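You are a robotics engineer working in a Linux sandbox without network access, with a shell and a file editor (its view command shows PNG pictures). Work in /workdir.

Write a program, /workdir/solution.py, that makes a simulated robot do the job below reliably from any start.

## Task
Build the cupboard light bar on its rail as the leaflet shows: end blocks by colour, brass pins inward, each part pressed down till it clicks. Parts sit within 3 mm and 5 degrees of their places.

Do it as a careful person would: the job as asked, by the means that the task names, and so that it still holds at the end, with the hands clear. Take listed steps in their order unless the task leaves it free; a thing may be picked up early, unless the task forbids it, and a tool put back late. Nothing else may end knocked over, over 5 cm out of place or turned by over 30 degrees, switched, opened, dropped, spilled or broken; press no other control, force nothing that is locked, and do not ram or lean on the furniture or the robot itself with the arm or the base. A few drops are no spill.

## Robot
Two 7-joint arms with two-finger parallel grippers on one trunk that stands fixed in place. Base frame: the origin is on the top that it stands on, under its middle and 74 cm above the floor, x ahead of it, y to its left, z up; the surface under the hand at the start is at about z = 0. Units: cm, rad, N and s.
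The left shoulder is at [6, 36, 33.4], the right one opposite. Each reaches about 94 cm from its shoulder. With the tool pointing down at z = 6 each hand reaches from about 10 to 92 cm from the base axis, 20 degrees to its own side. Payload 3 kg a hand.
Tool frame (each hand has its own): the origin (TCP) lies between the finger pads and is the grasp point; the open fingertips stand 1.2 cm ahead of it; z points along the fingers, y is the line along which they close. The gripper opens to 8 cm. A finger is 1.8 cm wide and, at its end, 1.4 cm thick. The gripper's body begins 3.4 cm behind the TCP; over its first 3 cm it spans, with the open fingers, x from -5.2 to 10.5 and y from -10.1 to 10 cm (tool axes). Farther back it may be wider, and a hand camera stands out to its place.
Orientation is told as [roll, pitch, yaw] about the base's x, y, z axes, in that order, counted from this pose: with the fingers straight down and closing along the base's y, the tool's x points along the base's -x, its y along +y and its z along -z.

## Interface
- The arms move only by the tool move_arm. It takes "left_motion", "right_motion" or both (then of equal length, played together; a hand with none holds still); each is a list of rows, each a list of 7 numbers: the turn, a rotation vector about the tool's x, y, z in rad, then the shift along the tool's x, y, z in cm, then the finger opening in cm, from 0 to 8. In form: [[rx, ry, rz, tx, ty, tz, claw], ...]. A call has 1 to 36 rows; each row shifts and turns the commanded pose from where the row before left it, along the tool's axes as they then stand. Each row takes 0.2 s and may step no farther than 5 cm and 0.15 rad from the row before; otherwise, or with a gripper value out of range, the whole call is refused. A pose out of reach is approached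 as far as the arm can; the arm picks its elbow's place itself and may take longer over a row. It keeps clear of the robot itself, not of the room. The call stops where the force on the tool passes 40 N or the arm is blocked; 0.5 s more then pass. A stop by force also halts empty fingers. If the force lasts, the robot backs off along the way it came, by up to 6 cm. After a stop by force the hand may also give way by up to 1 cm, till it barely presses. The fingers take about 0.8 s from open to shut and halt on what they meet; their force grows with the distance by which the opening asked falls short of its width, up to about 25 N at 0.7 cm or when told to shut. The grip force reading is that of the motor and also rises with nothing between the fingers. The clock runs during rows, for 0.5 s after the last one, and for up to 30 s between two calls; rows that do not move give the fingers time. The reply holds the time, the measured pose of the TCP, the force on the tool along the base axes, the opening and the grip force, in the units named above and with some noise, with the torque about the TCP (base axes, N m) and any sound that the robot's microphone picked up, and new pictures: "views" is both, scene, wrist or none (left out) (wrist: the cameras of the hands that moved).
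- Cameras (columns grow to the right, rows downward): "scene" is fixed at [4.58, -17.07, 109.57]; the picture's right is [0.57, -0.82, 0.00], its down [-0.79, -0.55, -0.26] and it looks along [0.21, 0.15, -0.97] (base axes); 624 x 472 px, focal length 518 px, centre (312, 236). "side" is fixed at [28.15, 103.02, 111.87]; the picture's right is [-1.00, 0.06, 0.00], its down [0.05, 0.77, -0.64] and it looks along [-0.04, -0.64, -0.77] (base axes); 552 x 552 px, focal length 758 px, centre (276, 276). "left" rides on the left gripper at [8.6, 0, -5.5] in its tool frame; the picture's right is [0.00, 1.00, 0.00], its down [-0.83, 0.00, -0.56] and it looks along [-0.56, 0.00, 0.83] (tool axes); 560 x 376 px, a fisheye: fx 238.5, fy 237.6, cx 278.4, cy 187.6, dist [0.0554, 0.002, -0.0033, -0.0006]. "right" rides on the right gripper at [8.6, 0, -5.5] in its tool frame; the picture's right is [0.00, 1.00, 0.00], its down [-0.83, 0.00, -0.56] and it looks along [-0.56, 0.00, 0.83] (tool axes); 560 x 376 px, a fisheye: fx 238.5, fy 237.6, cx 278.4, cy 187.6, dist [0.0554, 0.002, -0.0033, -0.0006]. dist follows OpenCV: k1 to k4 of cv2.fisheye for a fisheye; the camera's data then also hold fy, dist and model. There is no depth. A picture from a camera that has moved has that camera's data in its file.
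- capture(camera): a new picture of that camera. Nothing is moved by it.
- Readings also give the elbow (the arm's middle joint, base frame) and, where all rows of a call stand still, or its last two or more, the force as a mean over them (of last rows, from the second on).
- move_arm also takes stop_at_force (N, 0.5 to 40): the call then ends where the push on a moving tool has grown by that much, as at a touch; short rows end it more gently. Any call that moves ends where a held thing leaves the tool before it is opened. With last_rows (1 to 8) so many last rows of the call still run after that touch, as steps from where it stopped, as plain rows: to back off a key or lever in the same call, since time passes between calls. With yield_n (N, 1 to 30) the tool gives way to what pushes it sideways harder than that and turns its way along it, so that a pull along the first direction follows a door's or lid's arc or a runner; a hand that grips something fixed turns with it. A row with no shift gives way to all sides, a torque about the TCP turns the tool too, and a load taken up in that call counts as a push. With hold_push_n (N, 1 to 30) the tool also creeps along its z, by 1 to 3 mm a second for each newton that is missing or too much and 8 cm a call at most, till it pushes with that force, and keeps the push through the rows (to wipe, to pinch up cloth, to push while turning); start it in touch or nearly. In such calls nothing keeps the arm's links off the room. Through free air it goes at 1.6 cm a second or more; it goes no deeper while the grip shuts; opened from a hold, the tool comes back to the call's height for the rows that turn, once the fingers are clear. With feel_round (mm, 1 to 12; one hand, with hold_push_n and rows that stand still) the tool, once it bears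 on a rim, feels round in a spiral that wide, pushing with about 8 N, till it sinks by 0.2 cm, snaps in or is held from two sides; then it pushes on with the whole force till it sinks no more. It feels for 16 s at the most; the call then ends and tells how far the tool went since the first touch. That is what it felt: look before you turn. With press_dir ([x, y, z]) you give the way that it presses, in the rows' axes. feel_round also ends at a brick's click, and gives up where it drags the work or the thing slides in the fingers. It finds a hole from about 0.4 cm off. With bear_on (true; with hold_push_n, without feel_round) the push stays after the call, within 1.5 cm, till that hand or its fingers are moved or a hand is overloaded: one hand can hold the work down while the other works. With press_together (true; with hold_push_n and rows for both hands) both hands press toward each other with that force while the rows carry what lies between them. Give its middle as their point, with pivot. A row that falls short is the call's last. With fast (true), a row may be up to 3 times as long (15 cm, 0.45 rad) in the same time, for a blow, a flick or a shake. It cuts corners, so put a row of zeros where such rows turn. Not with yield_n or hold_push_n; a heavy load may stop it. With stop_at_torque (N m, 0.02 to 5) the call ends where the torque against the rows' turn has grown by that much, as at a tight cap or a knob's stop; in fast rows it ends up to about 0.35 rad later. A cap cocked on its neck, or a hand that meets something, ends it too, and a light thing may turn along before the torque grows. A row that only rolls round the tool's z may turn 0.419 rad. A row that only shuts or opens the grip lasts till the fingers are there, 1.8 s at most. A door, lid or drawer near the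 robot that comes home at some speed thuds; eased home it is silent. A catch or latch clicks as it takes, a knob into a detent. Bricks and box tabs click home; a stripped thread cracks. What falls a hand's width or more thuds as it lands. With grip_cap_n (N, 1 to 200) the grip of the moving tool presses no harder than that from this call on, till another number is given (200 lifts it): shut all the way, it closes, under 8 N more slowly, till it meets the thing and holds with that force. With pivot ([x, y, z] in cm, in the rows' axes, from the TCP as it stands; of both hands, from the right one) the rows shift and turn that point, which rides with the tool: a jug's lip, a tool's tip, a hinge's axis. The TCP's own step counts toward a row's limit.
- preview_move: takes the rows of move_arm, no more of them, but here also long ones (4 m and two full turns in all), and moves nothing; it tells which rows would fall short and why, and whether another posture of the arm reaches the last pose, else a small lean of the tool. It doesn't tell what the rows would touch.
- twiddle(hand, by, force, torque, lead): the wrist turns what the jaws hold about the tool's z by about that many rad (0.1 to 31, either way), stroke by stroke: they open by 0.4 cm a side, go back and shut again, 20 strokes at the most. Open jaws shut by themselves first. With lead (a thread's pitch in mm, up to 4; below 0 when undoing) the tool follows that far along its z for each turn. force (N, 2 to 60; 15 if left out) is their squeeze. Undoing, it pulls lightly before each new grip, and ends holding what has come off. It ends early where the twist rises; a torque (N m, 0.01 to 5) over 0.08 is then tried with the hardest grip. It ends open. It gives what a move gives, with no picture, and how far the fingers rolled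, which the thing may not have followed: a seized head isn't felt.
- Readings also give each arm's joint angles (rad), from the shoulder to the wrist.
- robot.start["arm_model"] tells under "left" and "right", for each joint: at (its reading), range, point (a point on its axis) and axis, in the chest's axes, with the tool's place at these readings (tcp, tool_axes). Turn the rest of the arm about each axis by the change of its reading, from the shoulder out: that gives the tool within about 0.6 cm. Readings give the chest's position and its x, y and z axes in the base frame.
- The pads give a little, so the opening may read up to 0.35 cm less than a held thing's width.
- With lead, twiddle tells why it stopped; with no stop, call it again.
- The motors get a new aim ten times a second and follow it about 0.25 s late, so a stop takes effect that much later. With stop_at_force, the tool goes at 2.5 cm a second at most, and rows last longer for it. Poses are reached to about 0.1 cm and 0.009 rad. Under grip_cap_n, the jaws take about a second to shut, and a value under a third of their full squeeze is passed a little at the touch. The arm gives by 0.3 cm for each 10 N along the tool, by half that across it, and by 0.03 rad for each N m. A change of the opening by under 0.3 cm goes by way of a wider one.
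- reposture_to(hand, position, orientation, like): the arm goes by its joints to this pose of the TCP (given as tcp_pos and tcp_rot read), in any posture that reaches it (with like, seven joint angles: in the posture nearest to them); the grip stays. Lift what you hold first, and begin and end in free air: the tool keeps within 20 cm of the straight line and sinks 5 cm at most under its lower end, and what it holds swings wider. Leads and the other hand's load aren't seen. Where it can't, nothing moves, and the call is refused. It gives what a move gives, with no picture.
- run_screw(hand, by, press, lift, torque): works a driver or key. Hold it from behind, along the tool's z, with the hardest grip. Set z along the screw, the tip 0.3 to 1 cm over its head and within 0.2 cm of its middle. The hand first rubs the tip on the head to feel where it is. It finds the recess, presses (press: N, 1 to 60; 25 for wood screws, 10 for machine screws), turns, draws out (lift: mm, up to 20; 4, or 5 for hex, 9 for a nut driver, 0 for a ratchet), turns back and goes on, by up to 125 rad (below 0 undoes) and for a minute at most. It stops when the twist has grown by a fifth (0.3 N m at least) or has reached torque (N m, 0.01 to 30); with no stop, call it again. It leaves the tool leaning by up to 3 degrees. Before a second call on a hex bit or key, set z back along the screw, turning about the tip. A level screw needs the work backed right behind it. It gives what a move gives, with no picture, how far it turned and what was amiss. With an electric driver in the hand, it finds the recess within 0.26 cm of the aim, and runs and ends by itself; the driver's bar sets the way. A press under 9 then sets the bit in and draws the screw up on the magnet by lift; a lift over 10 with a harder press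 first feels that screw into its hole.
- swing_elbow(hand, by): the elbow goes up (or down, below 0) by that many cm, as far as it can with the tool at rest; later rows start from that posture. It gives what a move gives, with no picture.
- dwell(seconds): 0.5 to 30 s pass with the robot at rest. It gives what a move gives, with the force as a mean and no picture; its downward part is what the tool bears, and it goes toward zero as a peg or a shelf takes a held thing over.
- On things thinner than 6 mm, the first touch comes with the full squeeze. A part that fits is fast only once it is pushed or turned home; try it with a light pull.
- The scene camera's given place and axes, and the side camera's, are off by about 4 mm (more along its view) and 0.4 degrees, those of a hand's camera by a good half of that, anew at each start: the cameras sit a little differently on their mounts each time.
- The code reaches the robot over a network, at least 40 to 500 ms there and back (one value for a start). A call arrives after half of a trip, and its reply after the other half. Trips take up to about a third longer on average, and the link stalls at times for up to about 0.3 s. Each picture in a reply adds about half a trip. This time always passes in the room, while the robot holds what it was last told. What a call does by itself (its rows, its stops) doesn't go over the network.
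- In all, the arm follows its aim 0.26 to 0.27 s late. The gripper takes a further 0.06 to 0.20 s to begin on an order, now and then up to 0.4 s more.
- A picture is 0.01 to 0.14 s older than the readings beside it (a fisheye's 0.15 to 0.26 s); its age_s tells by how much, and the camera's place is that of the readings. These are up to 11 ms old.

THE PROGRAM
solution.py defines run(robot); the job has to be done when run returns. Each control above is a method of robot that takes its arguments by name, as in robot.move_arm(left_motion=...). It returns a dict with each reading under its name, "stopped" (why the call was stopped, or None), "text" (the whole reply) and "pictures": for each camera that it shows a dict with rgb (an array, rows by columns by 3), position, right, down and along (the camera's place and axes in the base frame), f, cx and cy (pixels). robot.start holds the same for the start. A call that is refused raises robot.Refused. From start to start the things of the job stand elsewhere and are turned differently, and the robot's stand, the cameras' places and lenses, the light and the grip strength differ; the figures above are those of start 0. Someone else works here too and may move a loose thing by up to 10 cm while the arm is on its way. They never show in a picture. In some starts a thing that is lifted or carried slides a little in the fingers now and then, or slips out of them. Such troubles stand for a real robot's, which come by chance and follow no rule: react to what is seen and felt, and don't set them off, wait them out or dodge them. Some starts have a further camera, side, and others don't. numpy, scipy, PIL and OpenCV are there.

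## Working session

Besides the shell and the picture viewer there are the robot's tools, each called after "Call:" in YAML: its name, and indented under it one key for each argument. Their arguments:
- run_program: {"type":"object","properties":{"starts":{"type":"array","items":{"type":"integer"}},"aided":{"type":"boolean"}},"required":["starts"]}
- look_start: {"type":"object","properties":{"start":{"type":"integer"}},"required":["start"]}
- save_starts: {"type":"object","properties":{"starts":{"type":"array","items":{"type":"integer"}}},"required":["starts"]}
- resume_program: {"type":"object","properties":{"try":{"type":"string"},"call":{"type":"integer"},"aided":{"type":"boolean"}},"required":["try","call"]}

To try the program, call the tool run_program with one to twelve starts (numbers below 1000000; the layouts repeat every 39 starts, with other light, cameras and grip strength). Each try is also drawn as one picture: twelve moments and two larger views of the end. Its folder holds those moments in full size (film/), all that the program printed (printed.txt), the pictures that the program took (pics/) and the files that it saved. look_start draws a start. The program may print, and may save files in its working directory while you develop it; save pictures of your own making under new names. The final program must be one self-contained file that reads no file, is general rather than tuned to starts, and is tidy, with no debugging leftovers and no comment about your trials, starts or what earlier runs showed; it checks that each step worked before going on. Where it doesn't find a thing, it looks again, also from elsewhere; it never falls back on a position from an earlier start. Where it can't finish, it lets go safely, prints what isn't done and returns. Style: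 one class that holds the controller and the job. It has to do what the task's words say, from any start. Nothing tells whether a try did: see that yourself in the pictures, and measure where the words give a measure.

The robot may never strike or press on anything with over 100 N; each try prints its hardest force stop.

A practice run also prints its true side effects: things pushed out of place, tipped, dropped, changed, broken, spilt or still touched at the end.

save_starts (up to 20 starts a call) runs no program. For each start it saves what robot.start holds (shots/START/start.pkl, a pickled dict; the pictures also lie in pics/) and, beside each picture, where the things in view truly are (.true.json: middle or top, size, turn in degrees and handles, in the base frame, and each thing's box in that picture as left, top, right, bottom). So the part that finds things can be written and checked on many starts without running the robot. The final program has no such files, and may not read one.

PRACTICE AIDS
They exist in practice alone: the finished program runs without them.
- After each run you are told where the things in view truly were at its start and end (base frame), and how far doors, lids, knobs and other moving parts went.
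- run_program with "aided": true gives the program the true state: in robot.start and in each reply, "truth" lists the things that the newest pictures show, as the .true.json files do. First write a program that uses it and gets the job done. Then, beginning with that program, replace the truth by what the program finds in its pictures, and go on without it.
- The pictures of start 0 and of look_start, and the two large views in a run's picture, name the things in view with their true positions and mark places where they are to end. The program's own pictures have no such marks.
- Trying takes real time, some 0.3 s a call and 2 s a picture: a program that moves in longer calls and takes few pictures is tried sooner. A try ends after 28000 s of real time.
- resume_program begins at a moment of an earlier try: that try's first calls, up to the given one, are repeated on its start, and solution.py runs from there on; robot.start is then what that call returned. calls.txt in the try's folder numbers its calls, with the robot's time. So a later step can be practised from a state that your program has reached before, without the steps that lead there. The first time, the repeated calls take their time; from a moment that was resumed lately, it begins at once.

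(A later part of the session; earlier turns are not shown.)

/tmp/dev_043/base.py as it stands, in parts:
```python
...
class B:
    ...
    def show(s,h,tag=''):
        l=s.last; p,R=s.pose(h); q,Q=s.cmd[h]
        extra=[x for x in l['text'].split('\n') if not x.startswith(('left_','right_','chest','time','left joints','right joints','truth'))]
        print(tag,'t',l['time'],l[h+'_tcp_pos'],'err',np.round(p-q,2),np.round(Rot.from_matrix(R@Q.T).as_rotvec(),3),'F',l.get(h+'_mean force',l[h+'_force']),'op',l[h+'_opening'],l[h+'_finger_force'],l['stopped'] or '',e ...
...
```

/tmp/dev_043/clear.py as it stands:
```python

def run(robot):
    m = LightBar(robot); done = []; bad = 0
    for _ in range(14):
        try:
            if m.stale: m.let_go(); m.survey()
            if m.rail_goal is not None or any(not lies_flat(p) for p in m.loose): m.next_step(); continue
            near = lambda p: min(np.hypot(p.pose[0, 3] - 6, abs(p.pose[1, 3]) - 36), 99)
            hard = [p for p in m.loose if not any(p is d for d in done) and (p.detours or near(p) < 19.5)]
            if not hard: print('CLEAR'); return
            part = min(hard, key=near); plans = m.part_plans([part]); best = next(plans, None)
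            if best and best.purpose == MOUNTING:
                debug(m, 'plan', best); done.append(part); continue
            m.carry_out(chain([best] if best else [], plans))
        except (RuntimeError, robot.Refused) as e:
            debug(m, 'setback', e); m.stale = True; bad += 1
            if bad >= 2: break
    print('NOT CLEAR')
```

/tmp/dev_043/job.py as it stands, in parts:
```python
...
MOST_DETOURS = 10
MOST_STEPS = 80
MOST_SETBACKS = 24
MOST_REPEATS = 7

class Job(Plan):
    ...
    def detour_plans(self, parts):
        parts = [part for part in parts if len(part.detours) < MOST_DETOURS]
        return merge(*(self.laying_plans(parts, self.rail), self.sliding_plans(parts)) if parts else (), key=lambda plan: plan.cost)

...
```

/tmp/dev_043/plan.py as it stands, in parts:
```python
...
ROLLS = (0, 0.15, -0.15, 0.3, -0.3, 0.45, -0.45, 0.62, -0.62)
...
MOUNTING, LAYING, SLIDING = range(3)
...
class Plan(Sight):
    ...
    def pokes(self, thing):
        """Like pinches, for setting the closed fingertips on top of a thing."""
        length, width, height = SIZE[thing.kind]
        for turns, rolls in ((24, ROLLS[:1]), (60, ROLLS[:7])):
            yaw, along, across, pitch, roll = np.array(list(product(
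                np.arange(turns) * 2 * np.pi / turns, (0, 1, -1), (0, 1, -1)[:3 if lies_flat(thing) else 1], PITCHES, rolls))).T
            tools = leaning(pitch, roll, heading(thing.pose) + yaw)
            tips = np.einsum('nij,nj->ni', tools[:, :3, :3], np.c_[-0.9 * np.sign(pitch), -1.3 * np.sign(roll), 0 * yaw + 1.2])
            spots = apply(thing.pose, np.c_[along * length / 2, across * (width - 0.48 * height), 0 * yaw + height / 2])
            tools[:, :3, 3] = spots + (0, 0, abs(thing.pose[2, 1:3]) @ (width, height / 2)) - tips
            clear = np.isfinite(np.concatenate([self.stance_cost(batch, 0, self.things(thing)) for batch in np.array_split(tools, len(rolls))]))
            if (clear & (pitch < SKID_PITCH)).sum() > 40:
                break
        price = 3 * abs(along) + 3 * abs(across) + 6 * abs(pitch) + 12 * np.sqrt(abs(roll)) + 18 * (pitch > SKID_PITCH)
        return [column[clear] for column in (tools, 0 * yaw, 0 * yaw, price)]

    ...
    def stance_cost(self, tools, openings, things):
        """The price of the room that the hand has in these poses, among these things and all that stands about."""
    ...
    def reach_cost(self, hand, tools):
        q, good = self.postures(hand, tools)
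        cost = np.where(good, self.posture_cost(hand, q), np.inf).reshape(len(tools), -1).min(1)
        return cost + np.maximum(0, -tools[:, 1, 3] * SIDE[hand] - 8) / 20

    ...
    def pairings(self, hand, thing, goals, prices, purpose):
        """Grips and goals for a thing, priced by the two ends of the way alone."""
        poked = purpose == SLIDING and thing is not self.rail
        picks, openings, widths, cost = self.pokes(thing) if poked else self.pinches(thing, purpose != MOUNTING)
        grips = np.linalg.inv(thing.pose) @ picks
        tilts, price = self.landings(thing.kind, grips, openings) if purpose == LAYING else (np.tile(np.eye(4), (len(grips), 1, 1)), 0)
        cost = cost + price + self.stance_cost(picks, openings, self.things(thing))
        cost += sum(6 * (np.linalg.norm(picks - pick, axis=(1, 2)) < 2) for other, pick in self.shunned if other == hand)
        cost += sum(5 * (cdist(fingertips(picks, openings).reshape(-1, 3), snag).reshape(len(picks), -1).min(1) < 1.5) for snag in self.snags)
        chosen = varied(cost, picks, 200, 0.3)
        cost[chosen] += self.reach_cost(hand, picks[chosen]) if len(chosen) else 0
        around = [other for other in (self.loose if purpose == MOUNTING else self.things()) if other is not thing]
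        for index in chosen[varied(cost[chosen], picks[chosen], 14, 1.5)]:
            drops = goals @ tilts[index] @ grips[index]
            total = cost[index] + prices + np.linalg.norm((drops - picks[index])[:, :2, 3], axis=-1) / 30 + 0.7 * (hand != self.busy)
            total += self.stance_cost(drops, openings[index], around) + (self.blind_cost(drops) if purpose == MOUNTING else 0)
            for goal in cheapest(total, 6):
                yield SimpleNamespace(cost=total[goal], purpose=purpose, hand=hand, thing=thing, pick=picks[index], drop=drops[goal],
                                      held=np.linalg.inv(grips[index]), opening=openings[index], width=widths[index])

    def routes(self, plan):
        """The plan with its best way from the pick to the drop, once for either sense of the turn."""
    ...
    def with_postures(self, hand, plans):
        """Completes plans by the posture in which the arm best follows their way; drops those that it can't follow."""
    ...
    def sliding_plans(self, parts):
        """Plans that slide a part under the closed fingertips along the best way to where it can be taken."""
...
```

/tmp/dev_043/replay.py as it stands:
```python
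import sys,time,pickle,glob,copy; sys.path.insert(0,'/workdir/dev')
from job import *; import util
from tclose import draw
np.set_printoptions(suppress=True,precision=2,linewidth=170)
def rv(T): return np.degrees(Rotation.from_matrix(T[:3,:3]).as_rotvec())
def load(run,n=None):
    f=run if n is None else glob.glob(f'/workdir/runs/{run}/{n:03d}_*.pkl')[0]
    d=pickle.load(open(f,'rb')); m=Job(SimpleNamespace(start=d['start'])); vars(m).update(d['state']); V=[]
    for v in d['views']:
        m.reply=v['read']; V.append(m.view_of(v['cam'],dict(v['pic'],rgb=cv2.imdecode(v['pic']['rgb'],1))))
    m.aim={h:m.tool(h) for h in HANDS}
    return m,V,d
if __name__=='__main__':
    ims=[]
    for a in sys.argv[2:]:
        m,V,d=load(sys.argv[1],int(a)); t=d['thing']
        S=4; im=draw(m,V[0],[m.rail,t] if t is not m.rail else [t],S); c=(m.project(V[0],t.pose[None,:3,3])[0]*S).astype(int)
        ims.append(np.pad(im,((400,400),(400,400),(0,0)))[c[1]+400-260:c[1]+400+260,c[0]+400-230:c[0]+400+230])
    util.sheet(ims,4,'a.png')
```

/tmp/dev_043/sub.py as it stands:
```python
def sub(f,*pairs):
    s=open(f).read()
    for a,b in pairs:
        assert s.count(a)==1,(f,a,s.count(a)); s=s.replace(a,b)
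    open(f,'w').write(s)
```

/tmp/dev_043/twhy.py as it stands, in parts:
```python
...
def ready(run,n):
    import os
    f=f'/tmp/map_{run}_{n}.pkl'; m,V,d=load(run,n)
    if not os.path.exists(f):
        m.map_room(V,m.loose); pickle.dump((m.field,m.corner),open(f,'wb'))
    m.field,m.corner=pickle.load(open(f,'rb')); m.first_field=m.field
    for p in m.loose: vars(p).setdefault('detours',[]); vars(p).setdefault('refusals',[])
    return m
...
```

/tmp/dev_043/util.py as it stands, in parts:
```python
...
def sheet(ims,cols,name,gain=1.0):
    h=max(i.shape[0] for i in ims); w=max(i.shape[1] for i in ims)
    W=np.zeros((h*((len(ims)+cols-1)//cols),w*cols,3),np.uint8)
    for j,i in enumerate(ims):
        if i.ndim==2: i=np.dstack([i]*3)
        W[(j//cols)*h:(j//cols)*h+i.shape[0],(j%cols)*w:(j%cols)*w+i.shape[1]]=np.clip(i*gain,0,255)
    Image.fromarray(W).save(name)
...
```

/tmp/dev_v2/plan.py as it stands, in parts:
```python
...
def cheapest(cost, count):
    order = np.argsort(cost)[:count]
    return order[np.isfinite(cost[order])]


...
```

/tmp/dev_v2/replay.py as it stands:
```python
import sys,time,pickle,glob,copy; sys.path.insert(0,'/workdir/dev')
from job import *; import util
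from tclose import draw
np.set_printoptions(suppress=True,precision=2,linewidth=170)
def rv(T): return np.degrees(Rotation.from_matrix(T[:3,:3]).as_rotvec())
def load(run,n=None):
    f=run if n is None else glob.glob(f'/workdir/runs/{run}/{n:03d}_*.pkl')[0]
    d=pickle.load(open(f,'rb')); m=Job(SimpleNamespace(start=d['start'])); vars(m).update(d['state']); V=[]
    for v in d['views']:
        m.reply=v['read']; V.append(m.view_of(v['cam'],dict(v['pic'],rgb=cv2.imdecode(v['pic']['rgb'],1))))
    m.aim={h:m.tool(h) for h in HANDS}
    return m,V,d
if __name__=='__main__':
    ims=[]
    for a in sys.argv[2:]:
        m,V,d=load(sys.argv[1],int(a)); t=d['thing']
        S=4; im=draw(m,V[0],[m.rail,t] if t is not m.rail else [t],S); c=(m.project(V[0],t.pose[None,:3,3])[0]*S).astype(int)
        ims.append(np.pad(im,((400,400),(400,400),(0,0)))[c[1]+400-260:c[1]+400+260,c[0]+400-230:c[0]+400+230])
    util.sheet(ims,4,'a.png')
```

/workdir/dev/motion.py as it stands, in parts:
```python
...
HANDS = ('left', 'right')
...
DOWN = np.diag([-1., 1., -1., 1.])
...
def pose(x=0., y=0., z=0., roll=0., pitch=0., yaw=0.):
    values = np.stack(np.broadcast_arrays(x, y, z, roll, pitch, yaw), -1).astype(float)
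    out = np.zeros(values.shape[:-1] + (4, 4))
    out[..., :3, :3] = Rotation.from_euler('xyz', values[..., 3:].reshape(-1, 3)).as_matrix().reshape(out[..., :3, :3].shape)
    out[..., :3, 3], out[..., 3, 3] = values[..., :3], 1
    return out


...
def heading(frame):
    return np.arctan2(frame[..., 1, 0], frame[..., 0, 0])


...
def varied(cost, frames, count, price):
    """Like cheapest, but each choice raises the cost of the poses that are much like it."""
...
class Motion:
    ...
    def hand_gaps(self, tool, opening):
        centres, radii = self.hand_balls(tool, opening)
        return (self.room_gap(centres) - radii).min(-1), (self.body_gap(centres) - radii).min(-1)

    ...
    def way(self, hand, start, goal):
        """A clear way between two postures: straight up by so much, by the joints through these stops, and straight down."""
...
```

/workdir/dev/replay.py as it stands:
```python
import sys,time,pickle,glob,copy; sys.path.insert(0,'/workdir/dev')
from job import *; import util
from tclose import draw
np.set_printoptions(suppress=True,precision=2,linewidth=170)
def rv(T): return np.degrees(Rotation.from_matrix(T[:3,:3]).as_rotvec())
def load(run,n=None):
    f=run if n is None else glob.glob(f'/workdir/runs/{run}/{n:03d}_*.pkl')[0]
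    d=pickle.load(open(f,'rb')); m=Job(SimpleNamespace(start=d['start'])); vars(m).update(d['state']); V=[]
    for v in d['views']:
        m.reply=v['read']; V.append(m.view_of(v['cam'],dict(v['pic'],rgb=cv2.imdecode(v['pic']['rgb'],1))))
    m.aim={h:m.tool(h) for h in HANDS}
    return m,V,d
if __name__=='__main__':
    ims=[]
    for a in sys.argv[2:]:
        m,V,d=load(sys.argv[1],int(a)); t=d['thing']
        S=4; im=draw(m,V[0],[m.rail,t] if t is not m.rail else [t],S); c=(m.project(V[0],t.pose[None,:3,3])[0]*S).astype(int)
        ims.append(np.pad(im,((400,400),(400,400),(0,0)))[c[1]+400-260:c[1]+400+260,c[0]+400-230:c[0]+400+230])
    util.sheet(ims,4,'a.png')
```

```bash
cd /workdir/dev; cat > town.py <<'EOF'
from twhy import *
m=ready('043_start30',43)
p=min(m.loose,key=lambda p:np.linalg.norm(p.pose[:2,3]-(15.7,41.2)))
print([(o.kind,o.pose[:2,3]) for o in m.loose])
got=[]
m.plans=lambda purpose,offers: got.append(offers)
m.sliding_plans([p]); part,goals,prices=got[0][0]
print(len(goals)); 
for g,c in sorted(zip(map(tuple,(goals[:,:2,3]-p.pose[:2,3]).round()),prices.round(1)),key=lambda a:a[1])[:25]: print(tuple(map(int,g)),c,end='; ')
print()
for h in HANDS:
    P=list(m.pairings(h,part,goals,prices,SLIDING)); print(h,len(P))
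    for x in P:
        R=list(m.routes(x)); x.reach=0
        for r in R: r.reach=0
        print('  ',np.degrees(heading(x.pick@DOWN)).round(),(x.drop-x.pick)[:2,3],'%.1f'%x.cost,'reach',m.reach_cost(h,x.drop[None]),'routes',len(R),'post',len(list(m.with_postures(h,R))) if R else None, m.hand_gaps(x.pick,0),m.hand_gaps(x.drop,0))
EOF
python town.py
```

```text
[('cover', array([37.31, 33.93])), ('cover', array([21.18,  6.58])), ('cover', array([44.59, 18.85])), ('link', array([15.71, 41.18])), ('cover', array([40.07, -9.14]))]
197
(8, -2) 15.3; (8, -4) 15.4; (14, 4) 15.6; (7, -3) 15.8; (6, -2) 16.0; (7, -5) 16.0; (6, -4) 16.2; (7, -1) 16.2; (8, -6) 16.2; (13, 3) 16.2; (14, 6) 16.6; (8, -8) 16.9; (9, -1) 16.9; (12, 4) 16.9; (7, -7) 17.0; (13, 5) 17.1; (5, -3) 17.2; (9, -3) 17.3; (6, -6) 17.4; (7, -9) 17.6; (8, -10) 17.6; (10, 0) 17.7; (9, -5) 17.8; (11, 3) 17.8; (8, 0) 17.9; 
left 33
   -132.0 [ 9. -5.] 62.4 reach [0.35] routes 0 post None (np.float64(0.4402258872985838), np.float64(0.27900402197561824)) (np.float64(5.440907382965088), np.float64(7.592923113416498))
   -132.0 [ 9. -7.] 63.3 reach [0.35] routes 0 post None (np.float64(0.4402258872985838), np.float64(0.27900402197561824)) (np.float64(7.437347793579102), np.float64(7.342987839162966))
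   -132.0 [ 1. -1.] 73.3 reach [2.65] routes 2 post 2 (np.float64(0.4402258872985838), np.float64(0.27900402197561824)) (np.float64(0.9486997365951538), np.float64(0.6831794414238033))
   -13.0 [14.  4.] 58.3 reach [0.1] routes 0 post None (np.float64(1.3160187244415282), np.float64(0.12049931878013886)) (np.float64(3.2522520065307616), np.float64(14.532306739769162))
   -13.0 [13.  3.] 58.8 reach [0.09] routes 0 post None (np.float64(1.3160187244415282), np.float64(0.12049931878013886)) (np.float64(3.890005016326904), np.float64(13.376826184483361))
   -13.0 [13.  5.] 60.0 reach [0.1] routes 0 post None (np.float64(1.3160187244415282), np.float64(0.12049931878013886)) (np.float64(2.4882587432861327), np.float64(13.507160737407911))
   -13.0 [12.  4.] 60.5 reach [0.1] routes 0 post None (np.float64(1.3160187244415282), np.float64(0.12049931878013886)) (np.float64(2.8996747970581054), np.float64(12.534482889236898))
   -13.0 [14.  6.] 61.7 reach [0.11] routes 0 post None (np.float64(1.3160187244415282), np.float64(0.12049931878013886)) (np.float64(1.2739025592803954), np.float64(14.521248224143893))
   -13.0 [14.  2.] 62.2 reach [0.08] routes 0 post None (np.float64(1.3160187244415282), np.float64(0.12049931878013886)) (np.float64(4.956754589080811), np.float64(14.064675147719838))
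   -19.0 [14.  4.] 58.9 reach [0.12] routes 0 post None (np.float64(1.6244911193847655), np.float64(0.2389889562433325)) (np.float64(3.6241153717041015), np.float64(13.570159674596113))
   -19.0 [13.  3.] 60.5 reach [0.11] routes 0 post None (np.float64(1.6244911193847655), np.float64(0.2389889562433325)) (np.float64(4.702368640899659), np.float64(12.634545786826592))
   -19.0 [14.  6.] 61.2 reach [0.13] routes 0 post None (np.float64(1.6244911193847655), np.float64(0.2389889562433325)) (np.float64(1.7745555877685546), np.float64(13.570469671505595))
   -19.0 [13.  5.] 61.5 reach [0.13] routes 0 post None (np.float64(1.6244911193847655), np.float64(0.2389889562433325)) (np.float64(2.808443212509155), np.float64(12.549914944834509))
   -19.0 [14.  2.] 62.9 reach [0.1] routes 0 post None (np.float64(1.6244911193847655), np.float64(0.2389889562433325)) (np.float64(5.5401958465576175), np.float64(13.732443720672247))
   -19.0 [12.  4.] 64.2 reach [0.12] routes 0 post None (np.float64(1.6244911193847655), np.float64(0.2389889562433325)) (np.float64(3.750937747955322), np.float64(11.571957550747825))
   -13.0 [14.  4.] 61.5 reach [0.1] routes 0 post None (np.float64(1.17150821685791), np.float64(0.29114397190719643)) (np.float64(3.0416361331939696), np.float64(14.621712100018453))
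   -13.0 [13.  3.] 62.1 reach [0.09] routes 0 post None (np.float64(1.17150821685791), np.float64(0.29114397190719643)) (np.float64(3.9840396881103515), np.float64(13.532212477440167))
   -13.0 [12.  4.] 63.4 reach [0.1] routes 0 post None (np.float64(1.17150821685791), np.float64(0.29114397190719643)) (np.float64(2.9596189498901366), np.float64(12.623162693322108))
   -13.0 [13.  5.] 63.4 reach [0.11] routes 0 post None (np.float64(1.17150821685791), np.float64(0.29114397190719643)) (np.float64(2.2677294254302978), np.float64(13.60470128932364))
   -13.0 [14.  2.] 65.4 reach [0.08] routes 0 post None (np.float64(1.17150821685791), np.float64(0.29114397190719643)) (np.float64(4.9688457489013675), np.float64(14.211485887958018))
   -13.0 [14.  6.] 65.6 reach [0.11] routes 0 post None (np.float64(1.17150821685791), np.float64(0.29114397190719643)) (np.float64(1.0608532667160033), np.float64(14.626800258241666))
   6.0 [12.  4.] 66.0 reach [0.11] routes 0 post None (np.float64(0.33892312049865725), np.float64(0.23638787992131993)) (np.float64(2.310924196243286), np.float64(12.836253880172574))
   6.0 [13.  5.] 67.3 reach [0.11] routes 0 post None (np.float64(0.33892312049865725), np.float64(0.23638787992131993)) (np.float64(2.0761740684509276), np.float64(14.099242197474023))
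   6.0 [12.  6.] 68.7 reach [0.12] routes 0 post None (np.float64(0.33892312049865725), np.float64(0.23638787992131993)) (np.float64(1.5651448249816893), np.float64(13.516256368345353))
   6.0 [12.  2.] 71.2 reach [0.09] routes 0 post None (np.float64(0.33892312049865725), np.float64(0.23638787992131993)) (np.float64(2.4153911113739013), np.float64(12.30408139693019))
   6.0 [14.  6.] 71.3 reach [0.11] routes 0 post None (np.float64(0.33892312049865725), np.float64(0.23638787992131993)) (np.float64(0.8968320369720457), np.float64(15.377186734510746))
   6.0 [12. -0.] 71.7 reach [0.08] routes 0 post None (np.float64(0.33892312049865725), np.float64(0.23638787992131993)) (np.float64(2.7906028270721435), np.float64(11.929729007092238))
   -0.0 [13.  3.] 71.6 reach [0.12] routes 0 post None (np.float64(0.3987825155258179), np.float64(0.21476784644802072)) (np.float64(3.598958396911621), np.float64(13.48787250420547))
   -0.0 [13.  5.] 71.7 reach [0.13] routes 0 post None (np.float64(0.3987825155258179), np.float64(0.21476784644802072)) (np.float64(1.8384524822235107), np.float64(13.77621146050748))
   -0.0 [14.  4.] 73.9 reach [0.12] routes 0 post None (np.float64(0.3987825155258179), np.float64(0.21476784644802072)) (np.float64(2.379506015777588), np.float64(14.721758962833656))
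   -0.0 [12.  4.] 75.2 reach [0.13] routes 0 post None (np.float64(0.3987825155258179), np.float64(0.21476784644802072)) (np.float64(3.17875280380249), np.float64(12.766635527003807))
   -0.0 [14.  6.] 75.2 reach [0.13] routes 0 post None (np.float64(0.3987825155258179), np.float64(0.21476784644802072)) (np.float64(0.5312668323516846), np.float64(14.82386788316266))
   -0.0 [12.  2.] 78.0 reach [0.11] routes 0 post None (np.float64(0.3987825155258179), np.float64(0.21476784644802072)) (np.float64(3.4938763618469237), np.float64(12.273912819690892))
right 24
   -19.0 [14.  4.] 59.9 reach [inf] routes 0 post None (np.float64(1.6244911193847655), np.float64(0.2389889562433325)) (np.float64(3.6241153717041015), np.float64(13.570159674596113))
   -19.0 [13.  3.] 61.5 reach [inf] routes 0 post None (np.float64(1.6244911193847655), np.float64(0.2389889562433325)) (np.float64(4.702368640899659), np.float64(12.634545786826592))
   -19.0 [14.  6.] 62.1 reach [inf] routes 0 post None (np.float64(1.6244911193847655), np.float64(0.2389889562433325)) (np.float64(1.7745555877685546), np.float64(13.570469671505595))
   -19.0 [13.  5.] 62.4 reach [inf] routes 0 post None (np.float64(1.6244911193847655), np.float64(0.2389889562433325)) (np.float64(2.808443212509155), np.float64(12.549914944834509))
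   -19.0 [14.  2.] 63.8 reach [inf] routes 0 post None (np.float64(1.6244911193847655), np.float64(0.2389889562433325)) (np.float64(5.5401958465576175), np.float64(13.732443720672247))
   -19.0 [12.  4.] 65.2 reach [inf] routes 0 post None (np.float64(1.6244911193847655), np.float64(0.2389889562433325)) (np.float64(3.750937747955322), np.float64(11.571957550747825))
   -13.0 [14.  4.] 61.0 reach [inf] routes 0 post None (np.float64(1.3160187244415282), np.float64(0.12049931878013886)) (np.float64(3.2522520065307616), np.float64(14.532306739769162))
   -13.0 [13.  3.] 61.5 reach [inf] routes 0 post None (np.float64(1.3160187244415282), np.float64(0.12049931878013886)) (np.float64(3.890005016326904), np.float64(13.376826184483361))
   -13.0 [13.  5.] 62.7 reach [inf] routes 0 post None (np.float64(1.3160187244415282), np.float64(0.12049931878013886)) (np.float64(2.4882587432861327), np.float64(13.507160737407911))
   -13.0 [12.  4.] 63.2 reach [inf] routes 0 post None (np.float64(1.3160187244415282), np.float64(0.12049931878013886)) (np.float64(2.8996747970581054), np.float64(12.534482889236898))
   -13.0 [14.  6.] 64.4 reach [inf] routes 0 post None (np.float64(1.3160187244415282), np.float64(0.12049931878013886)) (np.float64(1.2739025592803954), np.float64(14.521248224143893))
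   -13.0 [14.  2.] 64.9 reach [inf] routes 0 post None (np.float64(1.3160187244415282), np.float64(0.12049931878013886)) (np.float64(4.956754589080811), np.float64(14.064675147719838))
   -13.0 [14.  4.] 65.1 reach [inf] routes 0 post None (np.float64(1.17150821685791), np.float64(0.29114397190719643)) (np.float64(3.0416361331939696), np.float64(14.621712100018453))
   -13.0 [13.  3.] 65.7 reach [inf] routes 0 post None (np.float64(1.17150821685791), np.float64(0.29114397190719643)) (np.float64(3.9840396881103515), np.float64(13.532212477440167))
   -13.0 [12.  4.] 67.0 reach [inf] routes 0 post None (np.float64(1.17150821685791), np.float64(0.29114397190719643)) (np.float64(2.9596189498901366), np.float64(12.623162693322108))
   -13.0 [13.  5.] 67.0 reach [inf] routes 0 post None (np.float64(1.17150821685791), np.float64(0.29114397190719643)) (np.float64(2.2677294254302978), np.float64(13.60470128932364))
   -13.0 [14.  2.] 69.0 reach [inf] routes 0 post None (np.float64(1.17150821685791), np.float64(0.29114397190719643)) (np.float64(4.9688457489013675), np.float64(14.211485887958018))
   -13.0 [14.  6.] 69.2 reach [inf] routes 0 post None (np.float64(1.17150821685791), np.float64(0.29114397190719643)) (np.float64(1.0608532667160033), np.float64(14.626800258241666))
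   -0.0 [13.  3.] 73.6 reach [inf] routes 0 post None (np.float64(0.3987825155258179), np.float64(0.21476784644802072)) (np.float64(3.598958396911621), np.float64(13.48787250420547))
   -0.0 [13.  5.] 73.7 reach [inf] routes 0 post None (np.float64(0.3987825155258179), np.float64(0.21476784644802072)) (np.float64(1.8384524822235107), np.float64(13.77621146050748))
   -0.0 [14.  4.] 75.9 reach [inf] routes 0 post None (np.float64(0.3987825155258179), np.float64(0.21476784644802072)) (np.float64(2.379506015777588), np.float64(14.721758962833656))
   -0.0 [12.  4.] 77.2 reach [inf] routes 0 post None (np.float64(0.3987825155258179), np.float64(0.21476784644802072)) (np.float64(3.17875280380249), np.float64(12.766635527003807))
   -0.0 [14.  6.] 77.2 reach [inf] routes 0 post None (np.float64(0.3987825155258179), np.float64(0.21476784644802072)) (np.float64(0.5312668323516846), np.float64(14.82386788316266))
   -0.0 [12.  2.] 80.0 reach [inf] routes 0 post None (np.float64(0.3987825155258179), np.float64(0.21476784644802072)) (np.float64(3.4938763618469237), np.float64(12.273912819690892))
```

```bash
cd /workdir/dev; cat > ed.py <<'EOF'
from sub import sub
sub('plan.py',
("""            for goal in cheapest(total, 6):
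""","""            if poked:
                total[np.isinf(self.stance_cost(np.linspace(picks[index], drops, 10), 0, around)).any(0)] = np.inf
            for goal in varied(total, drops, 6, 2 * poked):
"""))
EOF
python ed.py; python town.py | cut -c1-90; cat > town2.py <<'EOF'
from twhy import *
for n in (41,42,43,44,46,48):
    m=ready('043_start30',n); print(n)
    p=min(m.loose,key=lambda p:np.linalg.norm(p.pose[:2,3]-(15.7,41.2)))
    t=time.time(); pl=list(islice(m.detour_plans([p]),120)); print(len(pl),sum(x.hand=='right' for x in pl))
    tried=[]
    for x in pl:
        if len(tried)<4 and not any(o.hand==x.hand and abs(o.posture-x.posture).max()<0.25 for o in tried):
            tried.append(x); show(x,t); m.opening[x.hand]=x.opening; w=m.way(x.hand,m.arms[x.hand].rest,x.posture); print('      way',w and (w[0],len(w[1]),w[2]))
EOF
python town2.py
```

```text
[('cover', array([37.31, 33.93])), ('cover', array([21.18,  6.58])), ('cover', array([44.5
197
(8, -2) 15.3; (8, -4) 15.4; (14, 4) 15.6; (7, -3) 15.8; (6, -2) 16.0; (7, -5) 16.0; (6, -4
left 1
   -132.0 [ 1. -1.] 73.3 reach [2.65] routes 2 post 2 (np.float64(0.4402258872985838), np.
right 0
41
4 0
   SLIDE link [16. 41.] -> [17. 40.]  left cost 92.1 grip [-0.3 -0.3  3.3] [-0.68 -0.45] [-0.68 -0.45] q [-2.2  1.   1.4  3.  -1.1  1.6 -1.9] 2.9s
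      way (np.int64(0), 2, np.float64(3.184491514210009))
42
0 0
43
2 0
   SLIDE link [16. 41.] -> [17. 40.]  left cost 99.2 grip [-0.3 -0.6  3.3] [-0.68 -0.45] [-0.68 -0.45] q [-2.2  0.6  1.6  3.  -0.8  1.3 -2.1] 2.5s
      way (np.int64(0), 3, np.float64(3.1844028246946294))
44
2 0
   SLIDE link [16. 41.] -> [17. 40.]  left cost 95.4 grip [-0.3 -0.3  3.3] [-0.68 -0.45] [-0.68 -0.45] q [-2.2  1.   1.4  3.  -1.1  1.6 -1.9] 2.6s
      way (np.int64(0), 2, np.float64(3.184418347884936))
46
15 6
   SLIDE link [16. 41.] -> [18. 40.]  right cost 82.7 grip [-0.4 -0.6  3.3] [-0.68 -0.45] [-0.68 -0.45] q [ 0.9  1.4  0.8  0.9  0.   1.2 -2.4] 3.1s
      way (np.int64(0), 1, np.float64(13.184421375616907))
   SLIDE link [16. 41.] -> [18. 40.]  left cost 86.9 grip [-0.4 -0.6  3.3] [-0.68 -0.45] [-0.68 -0.45] q [-2.1  1.   1.5  3.  -1.1  1.6 -1.9] 3.2s
      way (np.int64(0), 2, np.float64(3.1844213756168713))
48
77 27
   LAY link [18. 40.] -> [40. 40.]  left cost 33.8 grip [-0.8 -0.2  2.1] [ 0.7  -0.15] [ 0.7  -0.15] q [-2.   1.   1.4  3.  -1.2  1.6  0.4] 5.3s
      way (np.int64(0), 2, np.float64(4.394752570120023))
   SLIDE link [18. 40.] -> [19. 39.]  right cost 44.0 grip [-0.8  0.8  3.2] [ 0.7 -0.3] [ 0.7 -0.3] q [1.1 1.2 0.3 0.9 0.5 1.3 1.6] 6.0s
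      way (np.int64(0), 1, np.float64(13.284745235294416))
   SLIDE link [18. 40.] -> [19. 39.]  left cost 48.2 grip [-0.3  0.8  3.2] [ 0.85 -0.3 ] [ 0.85 -0.3 ] q [ 0.  -0.  -0.1  3.  -0.2  1.  -0.4] 6.0s
      way (np.int64(0), 1, np.float64(13.312903994478582))
   SLIDE link [18. 40.] -> [19. 39.]  right cost 52.3 grip [-0.2 -0.3  3.3] [-0.55 -0.45] [-0.55 -0.45] q [ 0.8  1.3  0.8  1.1 -0.1  1.  -2.4] 6.1s
      way (np.int64(0), 1, np.float64(13.189413673554995))
```

```bash
cd /workdir/dev; cat > ed.py <<'EOF'
from sub import sub
sub('plan.py',
("((24, ROLLS[:1]), (60, ROLLS[:7])):","((24, ROLLS[:1]), (60, ROLLS[:7]), (90, ROLLS)):"))
EOF
python ed.py; /usr/bin/time -v python town2.py 2>&1 | grep -v "^\s[A-LN-Z]\|Major\|Minor"; sed -n 1,75p sight.py
```

```text
bash: line 39: /usr/bin/time: No such file or directory
from motion import *
#--
SIZE = {'lamp': (4.95, 1.4, 1.4), 'power block': (2.05, 1.4, 1.4), 'sensor block': (2.05, 1.4, 1.4),
        'link': (1.4, 0.9, 1.4), 'cover': (3.45, 1.8, 2.3), 'rail': (25.25, 2.2, 1.2)}
PLACES = {'lamp': [(u, 0.5, 0) for u in (-15, -5, 5, 15)], 'power block': [(-22.05, 0.5, 0)],
          'sensor block': [(22.05, 0.5, np.pi)], 'link': [(u, 1.9, 0) for u in (-20, -10, 0, 10, 20)],
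          'cover': [(u, 0.5, 0) for u in (-15, -5, 5, 15)]}
TINT = {'bright': (.58, .58, .58), 'dark': (-.58, -.58, -.58), 'orange': (.7, 0, -.7), 'red': (.8, -.4, -.4),
        'blue': (-.7, 0, .7), 'any': (0, 0, 0)}
TABLE, ORANGE, RED, BLUE, DARK, WHITE = range(6)
# How much each of these colour classes, and being seen at all, speaks for a kind of part.
LOOKS = {'lamp': (0, 0, 0, 0, 1, 0.9, 0), 'power block': (0, 0, 1, 0, 0.3, 0, 0), 'sensor block': (0, 0, 0, 1, 0.3, 0, 0),
         'link': (0, 1, 0, 0, 0, 0, 0), 'cover': (-0.9, -0.9, -0.9, -0.9, -0.6, 0.1, 0.9)}
# How far from the middle the two holes in a part's foot lie.
HOLES = {'lamp': 3, 'power block': 1, 'sensor block': 1, 'link': 0.75}
OUTLINE, CREASE, PRINT = range(3)
FLAT = (3, 3, 1e-3, 1e-4, 1e-4, 0.3)
FREE = (1, 1, 1, 0.3, 0.3, 0.3)
MOUNT = (0.3, 0.3, 0.4, 0.006, 0.006, 0.006)
BEVEL = 0.03
SHRINK = 0.2
LEAFLET_SLOPE = 1.65
# A smaller patch of the table's colour, in pixels, may be print on a leaflet.
SMALLEST_PATCH = 700


def ramp(value, low, high):
    return np.clip((value - low) / (high - low), 0, 1)


def outline(kind):
    """Points along the four long edges of a thing's box."""
    length, width, height = SIZE[kind]
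    return np.array(list(product(np.linspace(-length, length, int(length) + 2), (-width, width), (0, height))))


def middle(thing):
    return thing.pose[:3, 3] + thing.pose[:3, 2] * SIZE[thing.kind][2] / 2


def lies_flat(thing):
    return thing.pose[2, 2] > 0.995 and thing.pose[2, 3] < 0.3


def flattened(frame):
    return pose(*frame[:2, 3], yaw=heading(frame))


def box_edges(low, high, tint, mode, step=0.2):
    """Sample points on a box's edges; each row: point, tangent, the two faces' normals, tint, mode."""
    rows, unit, ends = [], np.eye(3), (low, high)
    for axis, a, b in product(range(2 if mode == PRINT else 3), (0, 1), (1,) if mode == PRINT else (0, 1)):
        i, j = np.delete(range(3), axis)
        count = max(1, int((high[axis] - low[axis] - 0.4) / step + 1.01))
        for along in (low[axis] + high[axis]) / 2 + (np.arange(count) - (count - 1) / 2) * step:
            point = unit[axis] * along + unit[i] * ends[a][i] + unit[j] * ends[b][j]
            rows.append([*point, *unit[axis], *unit[j] * (2 * b - 1), *unit[i] * (2 * a - 1), *TINT[tint], mode])
    return np.array(rows)


def openings(spots, length=0.34, width=0.34):
    """The edges of dark openings in a part's underside."""
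    rows = np.vstack([box_edges((x - length, -width, 0), (x + length, width, 0), 'dark', PRINT, 0.15) for x in spots])
    rows[:, [5, 8, 11]] *= -1
    return rows


def shape_of(kind):
    """The edges by which a thing is fitted to a picture, and the boxes that it fills."""
    length, width, height = np.subtract(SIZE[kind], BEVEL)
    body = ((-length, -width, BEVEL), (length, width, height))
    pin = lambda x: ((x - 0.25, -0.25, 1.4), (x + 0.25, 0.25, 2.15))
    holes = openings(np.multiply((-1, 1), HOLES.get(kind, 0)))
    if kind == 'lamp':
        edges = [box_edges(*body, 'dark', OUTLINE, 0.35), box_edges((-3.375, -0.92, 0), (3.375, 0.92, 1.42), 'bright', PRINT)]
```

```bash
cd /workdir/dev; echo 'import resource; print(resource.getrusage(resource.RUSAGE_SELF).ru_maxrss/1e3)' >> town2.py; python town2.py
```

```text
41
2 0
   SLIDE link [16. 41.] -> [17. 40.]  left cost 92.1 grip [-0.3 -0.4  3.3] [-0.68 -0.45] [-0.68 -0.45] q [-2.2  1.   1.4  3.  -1.1  1.6 -1.9] 6.8s
      way (np.int64(0), 2, np.float64(3.184491514209988))
42
4 0
   SLIDE link [16. 41.] -> [17. 40.]  left cost 92.3 grip [-0.3 -0.4  3.3] [-0.68 -0.45] [-0.68 -0.45] q [-2.2  1.   1.4  3.  -1.1  1.6 -1.9] 6.9s
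      way (np.int64(0), 3, np.float64(3.1844544359037954))
43
2 0
   SLIDE link [16. 41.] -> [17. 40.]  left cost 94.3 grip [-0.3 -0.4  3.3] [-0.68 -0.45] [-0.68 -0.45] q [-2.1  0.7  1.6  3.  -0.9  1.3 -2. ] 6.2s
      way (np.int64(0), 3, np.float64(3.1844029068591695))
44
0 0
46
16 6
   SLIDE link [16. 41.] -> [18. 40.]  left cost 88.1 grip [-0.4 -0.6  3.3] [-0.68 -0.45] [-0.68 -0.45] q [-2.1  1.   1.5  3.  -1.1  1.6 -1.9] 6.7s
      way (np.int64(0), 2, np.float64(3.1844213756168926))
   SLIDE link [16. 41.] -> [17. 40.]  right cost 88.4 grip [-0.4 -0.6  3.3] [-0.68 -0.45] [-0.68 -0.45] q [ 0.9  1.4  0.8  0.8  0.   1.2 -2.4] 7.3s
      way (np.int64(0), 1, np.float64(13.184421375616864))
48
77 27
   LAY link [18. 40.] -> [40. 40.]  left cost 33.8 grip [-0.8 -0.2  2.1] [ 0.7  -0.15] [ 0.7  -0.15] q [-2.   1.   1.4  3.  -1.2  1.6  0.4] 4.9s
      way (np.int64(0), 2, np.float64(4.394752570120023))
   SLIDE link [18. 40.] -> [19. 39.]  right cost 44.0 grip [-0.8  0.8  3.2] [ 0.7 -0.3] [ 0.7 -0.3] q [1.1 1.2 0.3 0.9 0.5 1.3 1.6] 5.5s
      way (np.int64(0), 1, np.float64(13.284745235294416))
   SLIDE link [18. 40.] -> [19. 39.]  left cost 48.2 grip [-0.3  0.8  3.2] [ 0.85 -0.3 ] [ 0.85 -0.3 ] q [ 0.  -0.  -0.1  3.  -0.2  1.  -0.4] 5.5s
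      way (np.int64(0), 1, np.float64(13.312903994478582))
   SLIDE link [18. 40.] -> [19. 39.]  right cost 52.3 grip [-0.2 -0.3  3.3] [-0.55 -0.45] [-0.55 -0.45] q [ 0.8  1.3  0.8  1.1 -0.1  1.  -2.4] 5.6s
      way (np.int64(0), 1, np.float64(13.189413673554995))
206.1
```

```bash
cd /workdir/dev; cat > z1.py <<'EOF'
from replay import *
d=pickle.load(open(glob.glob('/workdir/runs/043_start30/040_*.pkl')[0],'rb'))
ims=[cv2.imdecode(v['pic']['rgb'],1) for v in d['views'][-5:-1]]
util.sheet([cv2.resize(i,None,fx=1.4,fy=1.4) for i in ims],2,'a.png')
EOF
python z1.py; sed -n 75,541p sight.py | grep -n "def " 
```

```text
23:def hidden(eye, points, solids):
35:def leverage(frame, points, gradient):
40:def thinned(views):
46:    def __init__(self, robot):
55:    def look(self, camera):
60:    def view_of(self, camera, picture):
80:    def robot_in_view(self, camera, eye, rays):
100:    def colours(self, view, bench):
130:    def camera_frame(self, view):
133:    def project(self, view, points):
141:    def sample(image, pixels):
145:    def top_view(self, views, grid, height):
156:    def match(layers, limit, step):
172:    def candidates(self, views, low, high):
191:    def find_pin(self, block, views):
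203:    def find_foot(self, part, views):
218:    def find_parts(self, views, low, high, doubt):
230:    def tinted(self, kind, view):
241:    def colour_boxes(self, kind, views, spot, reach):
273:    def find_tumbled(self, kind, views, spot):
297:    def things(self, but=None):
303:    def model(self, thing):
314:    def edges(self, view, frame, edges, solids, reach):
351:    def fit(self, things, views, reaches=(0.6, 0.3, 0.15, 0.1), freedom=None, calibrate=(), doubt=1.0):
390:    def find_rail(self, views):
407:    def table_seen(self, views, points):
416:    def find_wall(self, views):
422:    def map_room(self, views, parts):
445:    def add_leaflet(self, solid, x, y):
462:    def box_gap(self, thing, points):
```

View /workdir/dev/a.png

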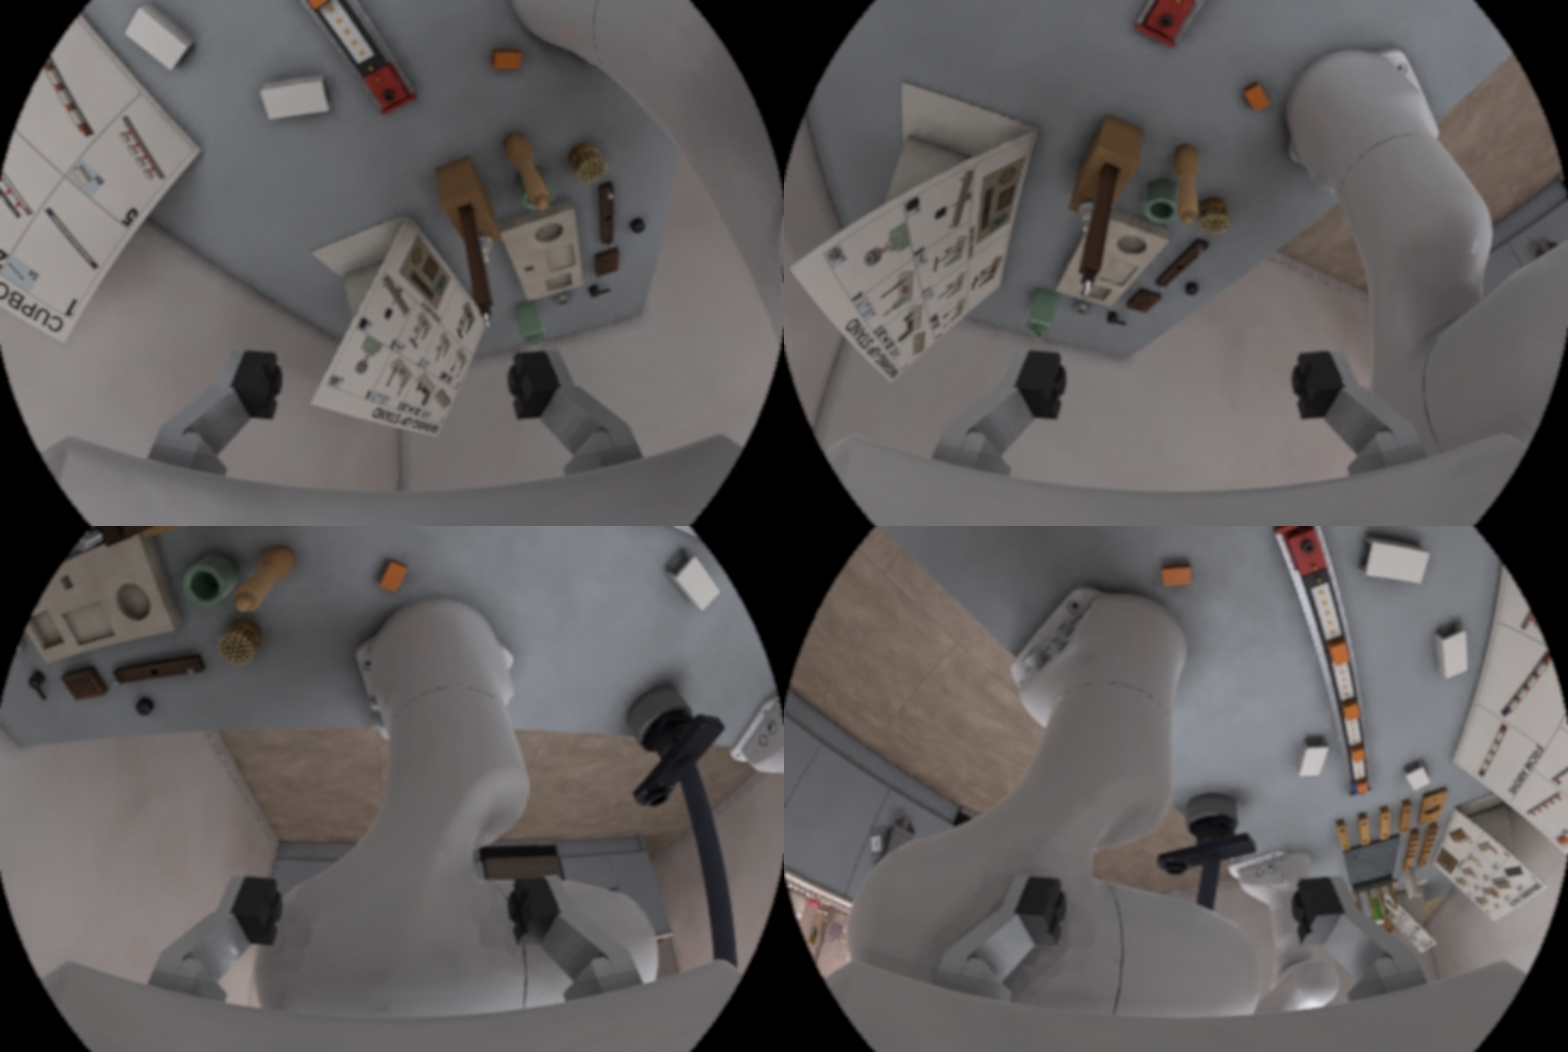

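```bash
cd /workdir/dev; cat > ed.py <<'EOF'
from sub import sub
sub('plan.py',
("((24, ROLLS[:1]), (60, ROLLS[:7]), (90, ROLLS)):","((24, ROLLS[:1]), (60, ROLLS[:7])):"))
sub('job.py',("MOST_REPEATS = 7","MOST_REPEATS = 12"),("MOST_SETBACKS = 24","MOST_SETBACKS = 30"),("MOST_STEPS = 80","MOST_STEPS = 90"))
sub('clear.py',("bad >= 2","bad >= 4"))
EOF
python ed.py; python build.py clear.py
```

```text
1821 lines
```

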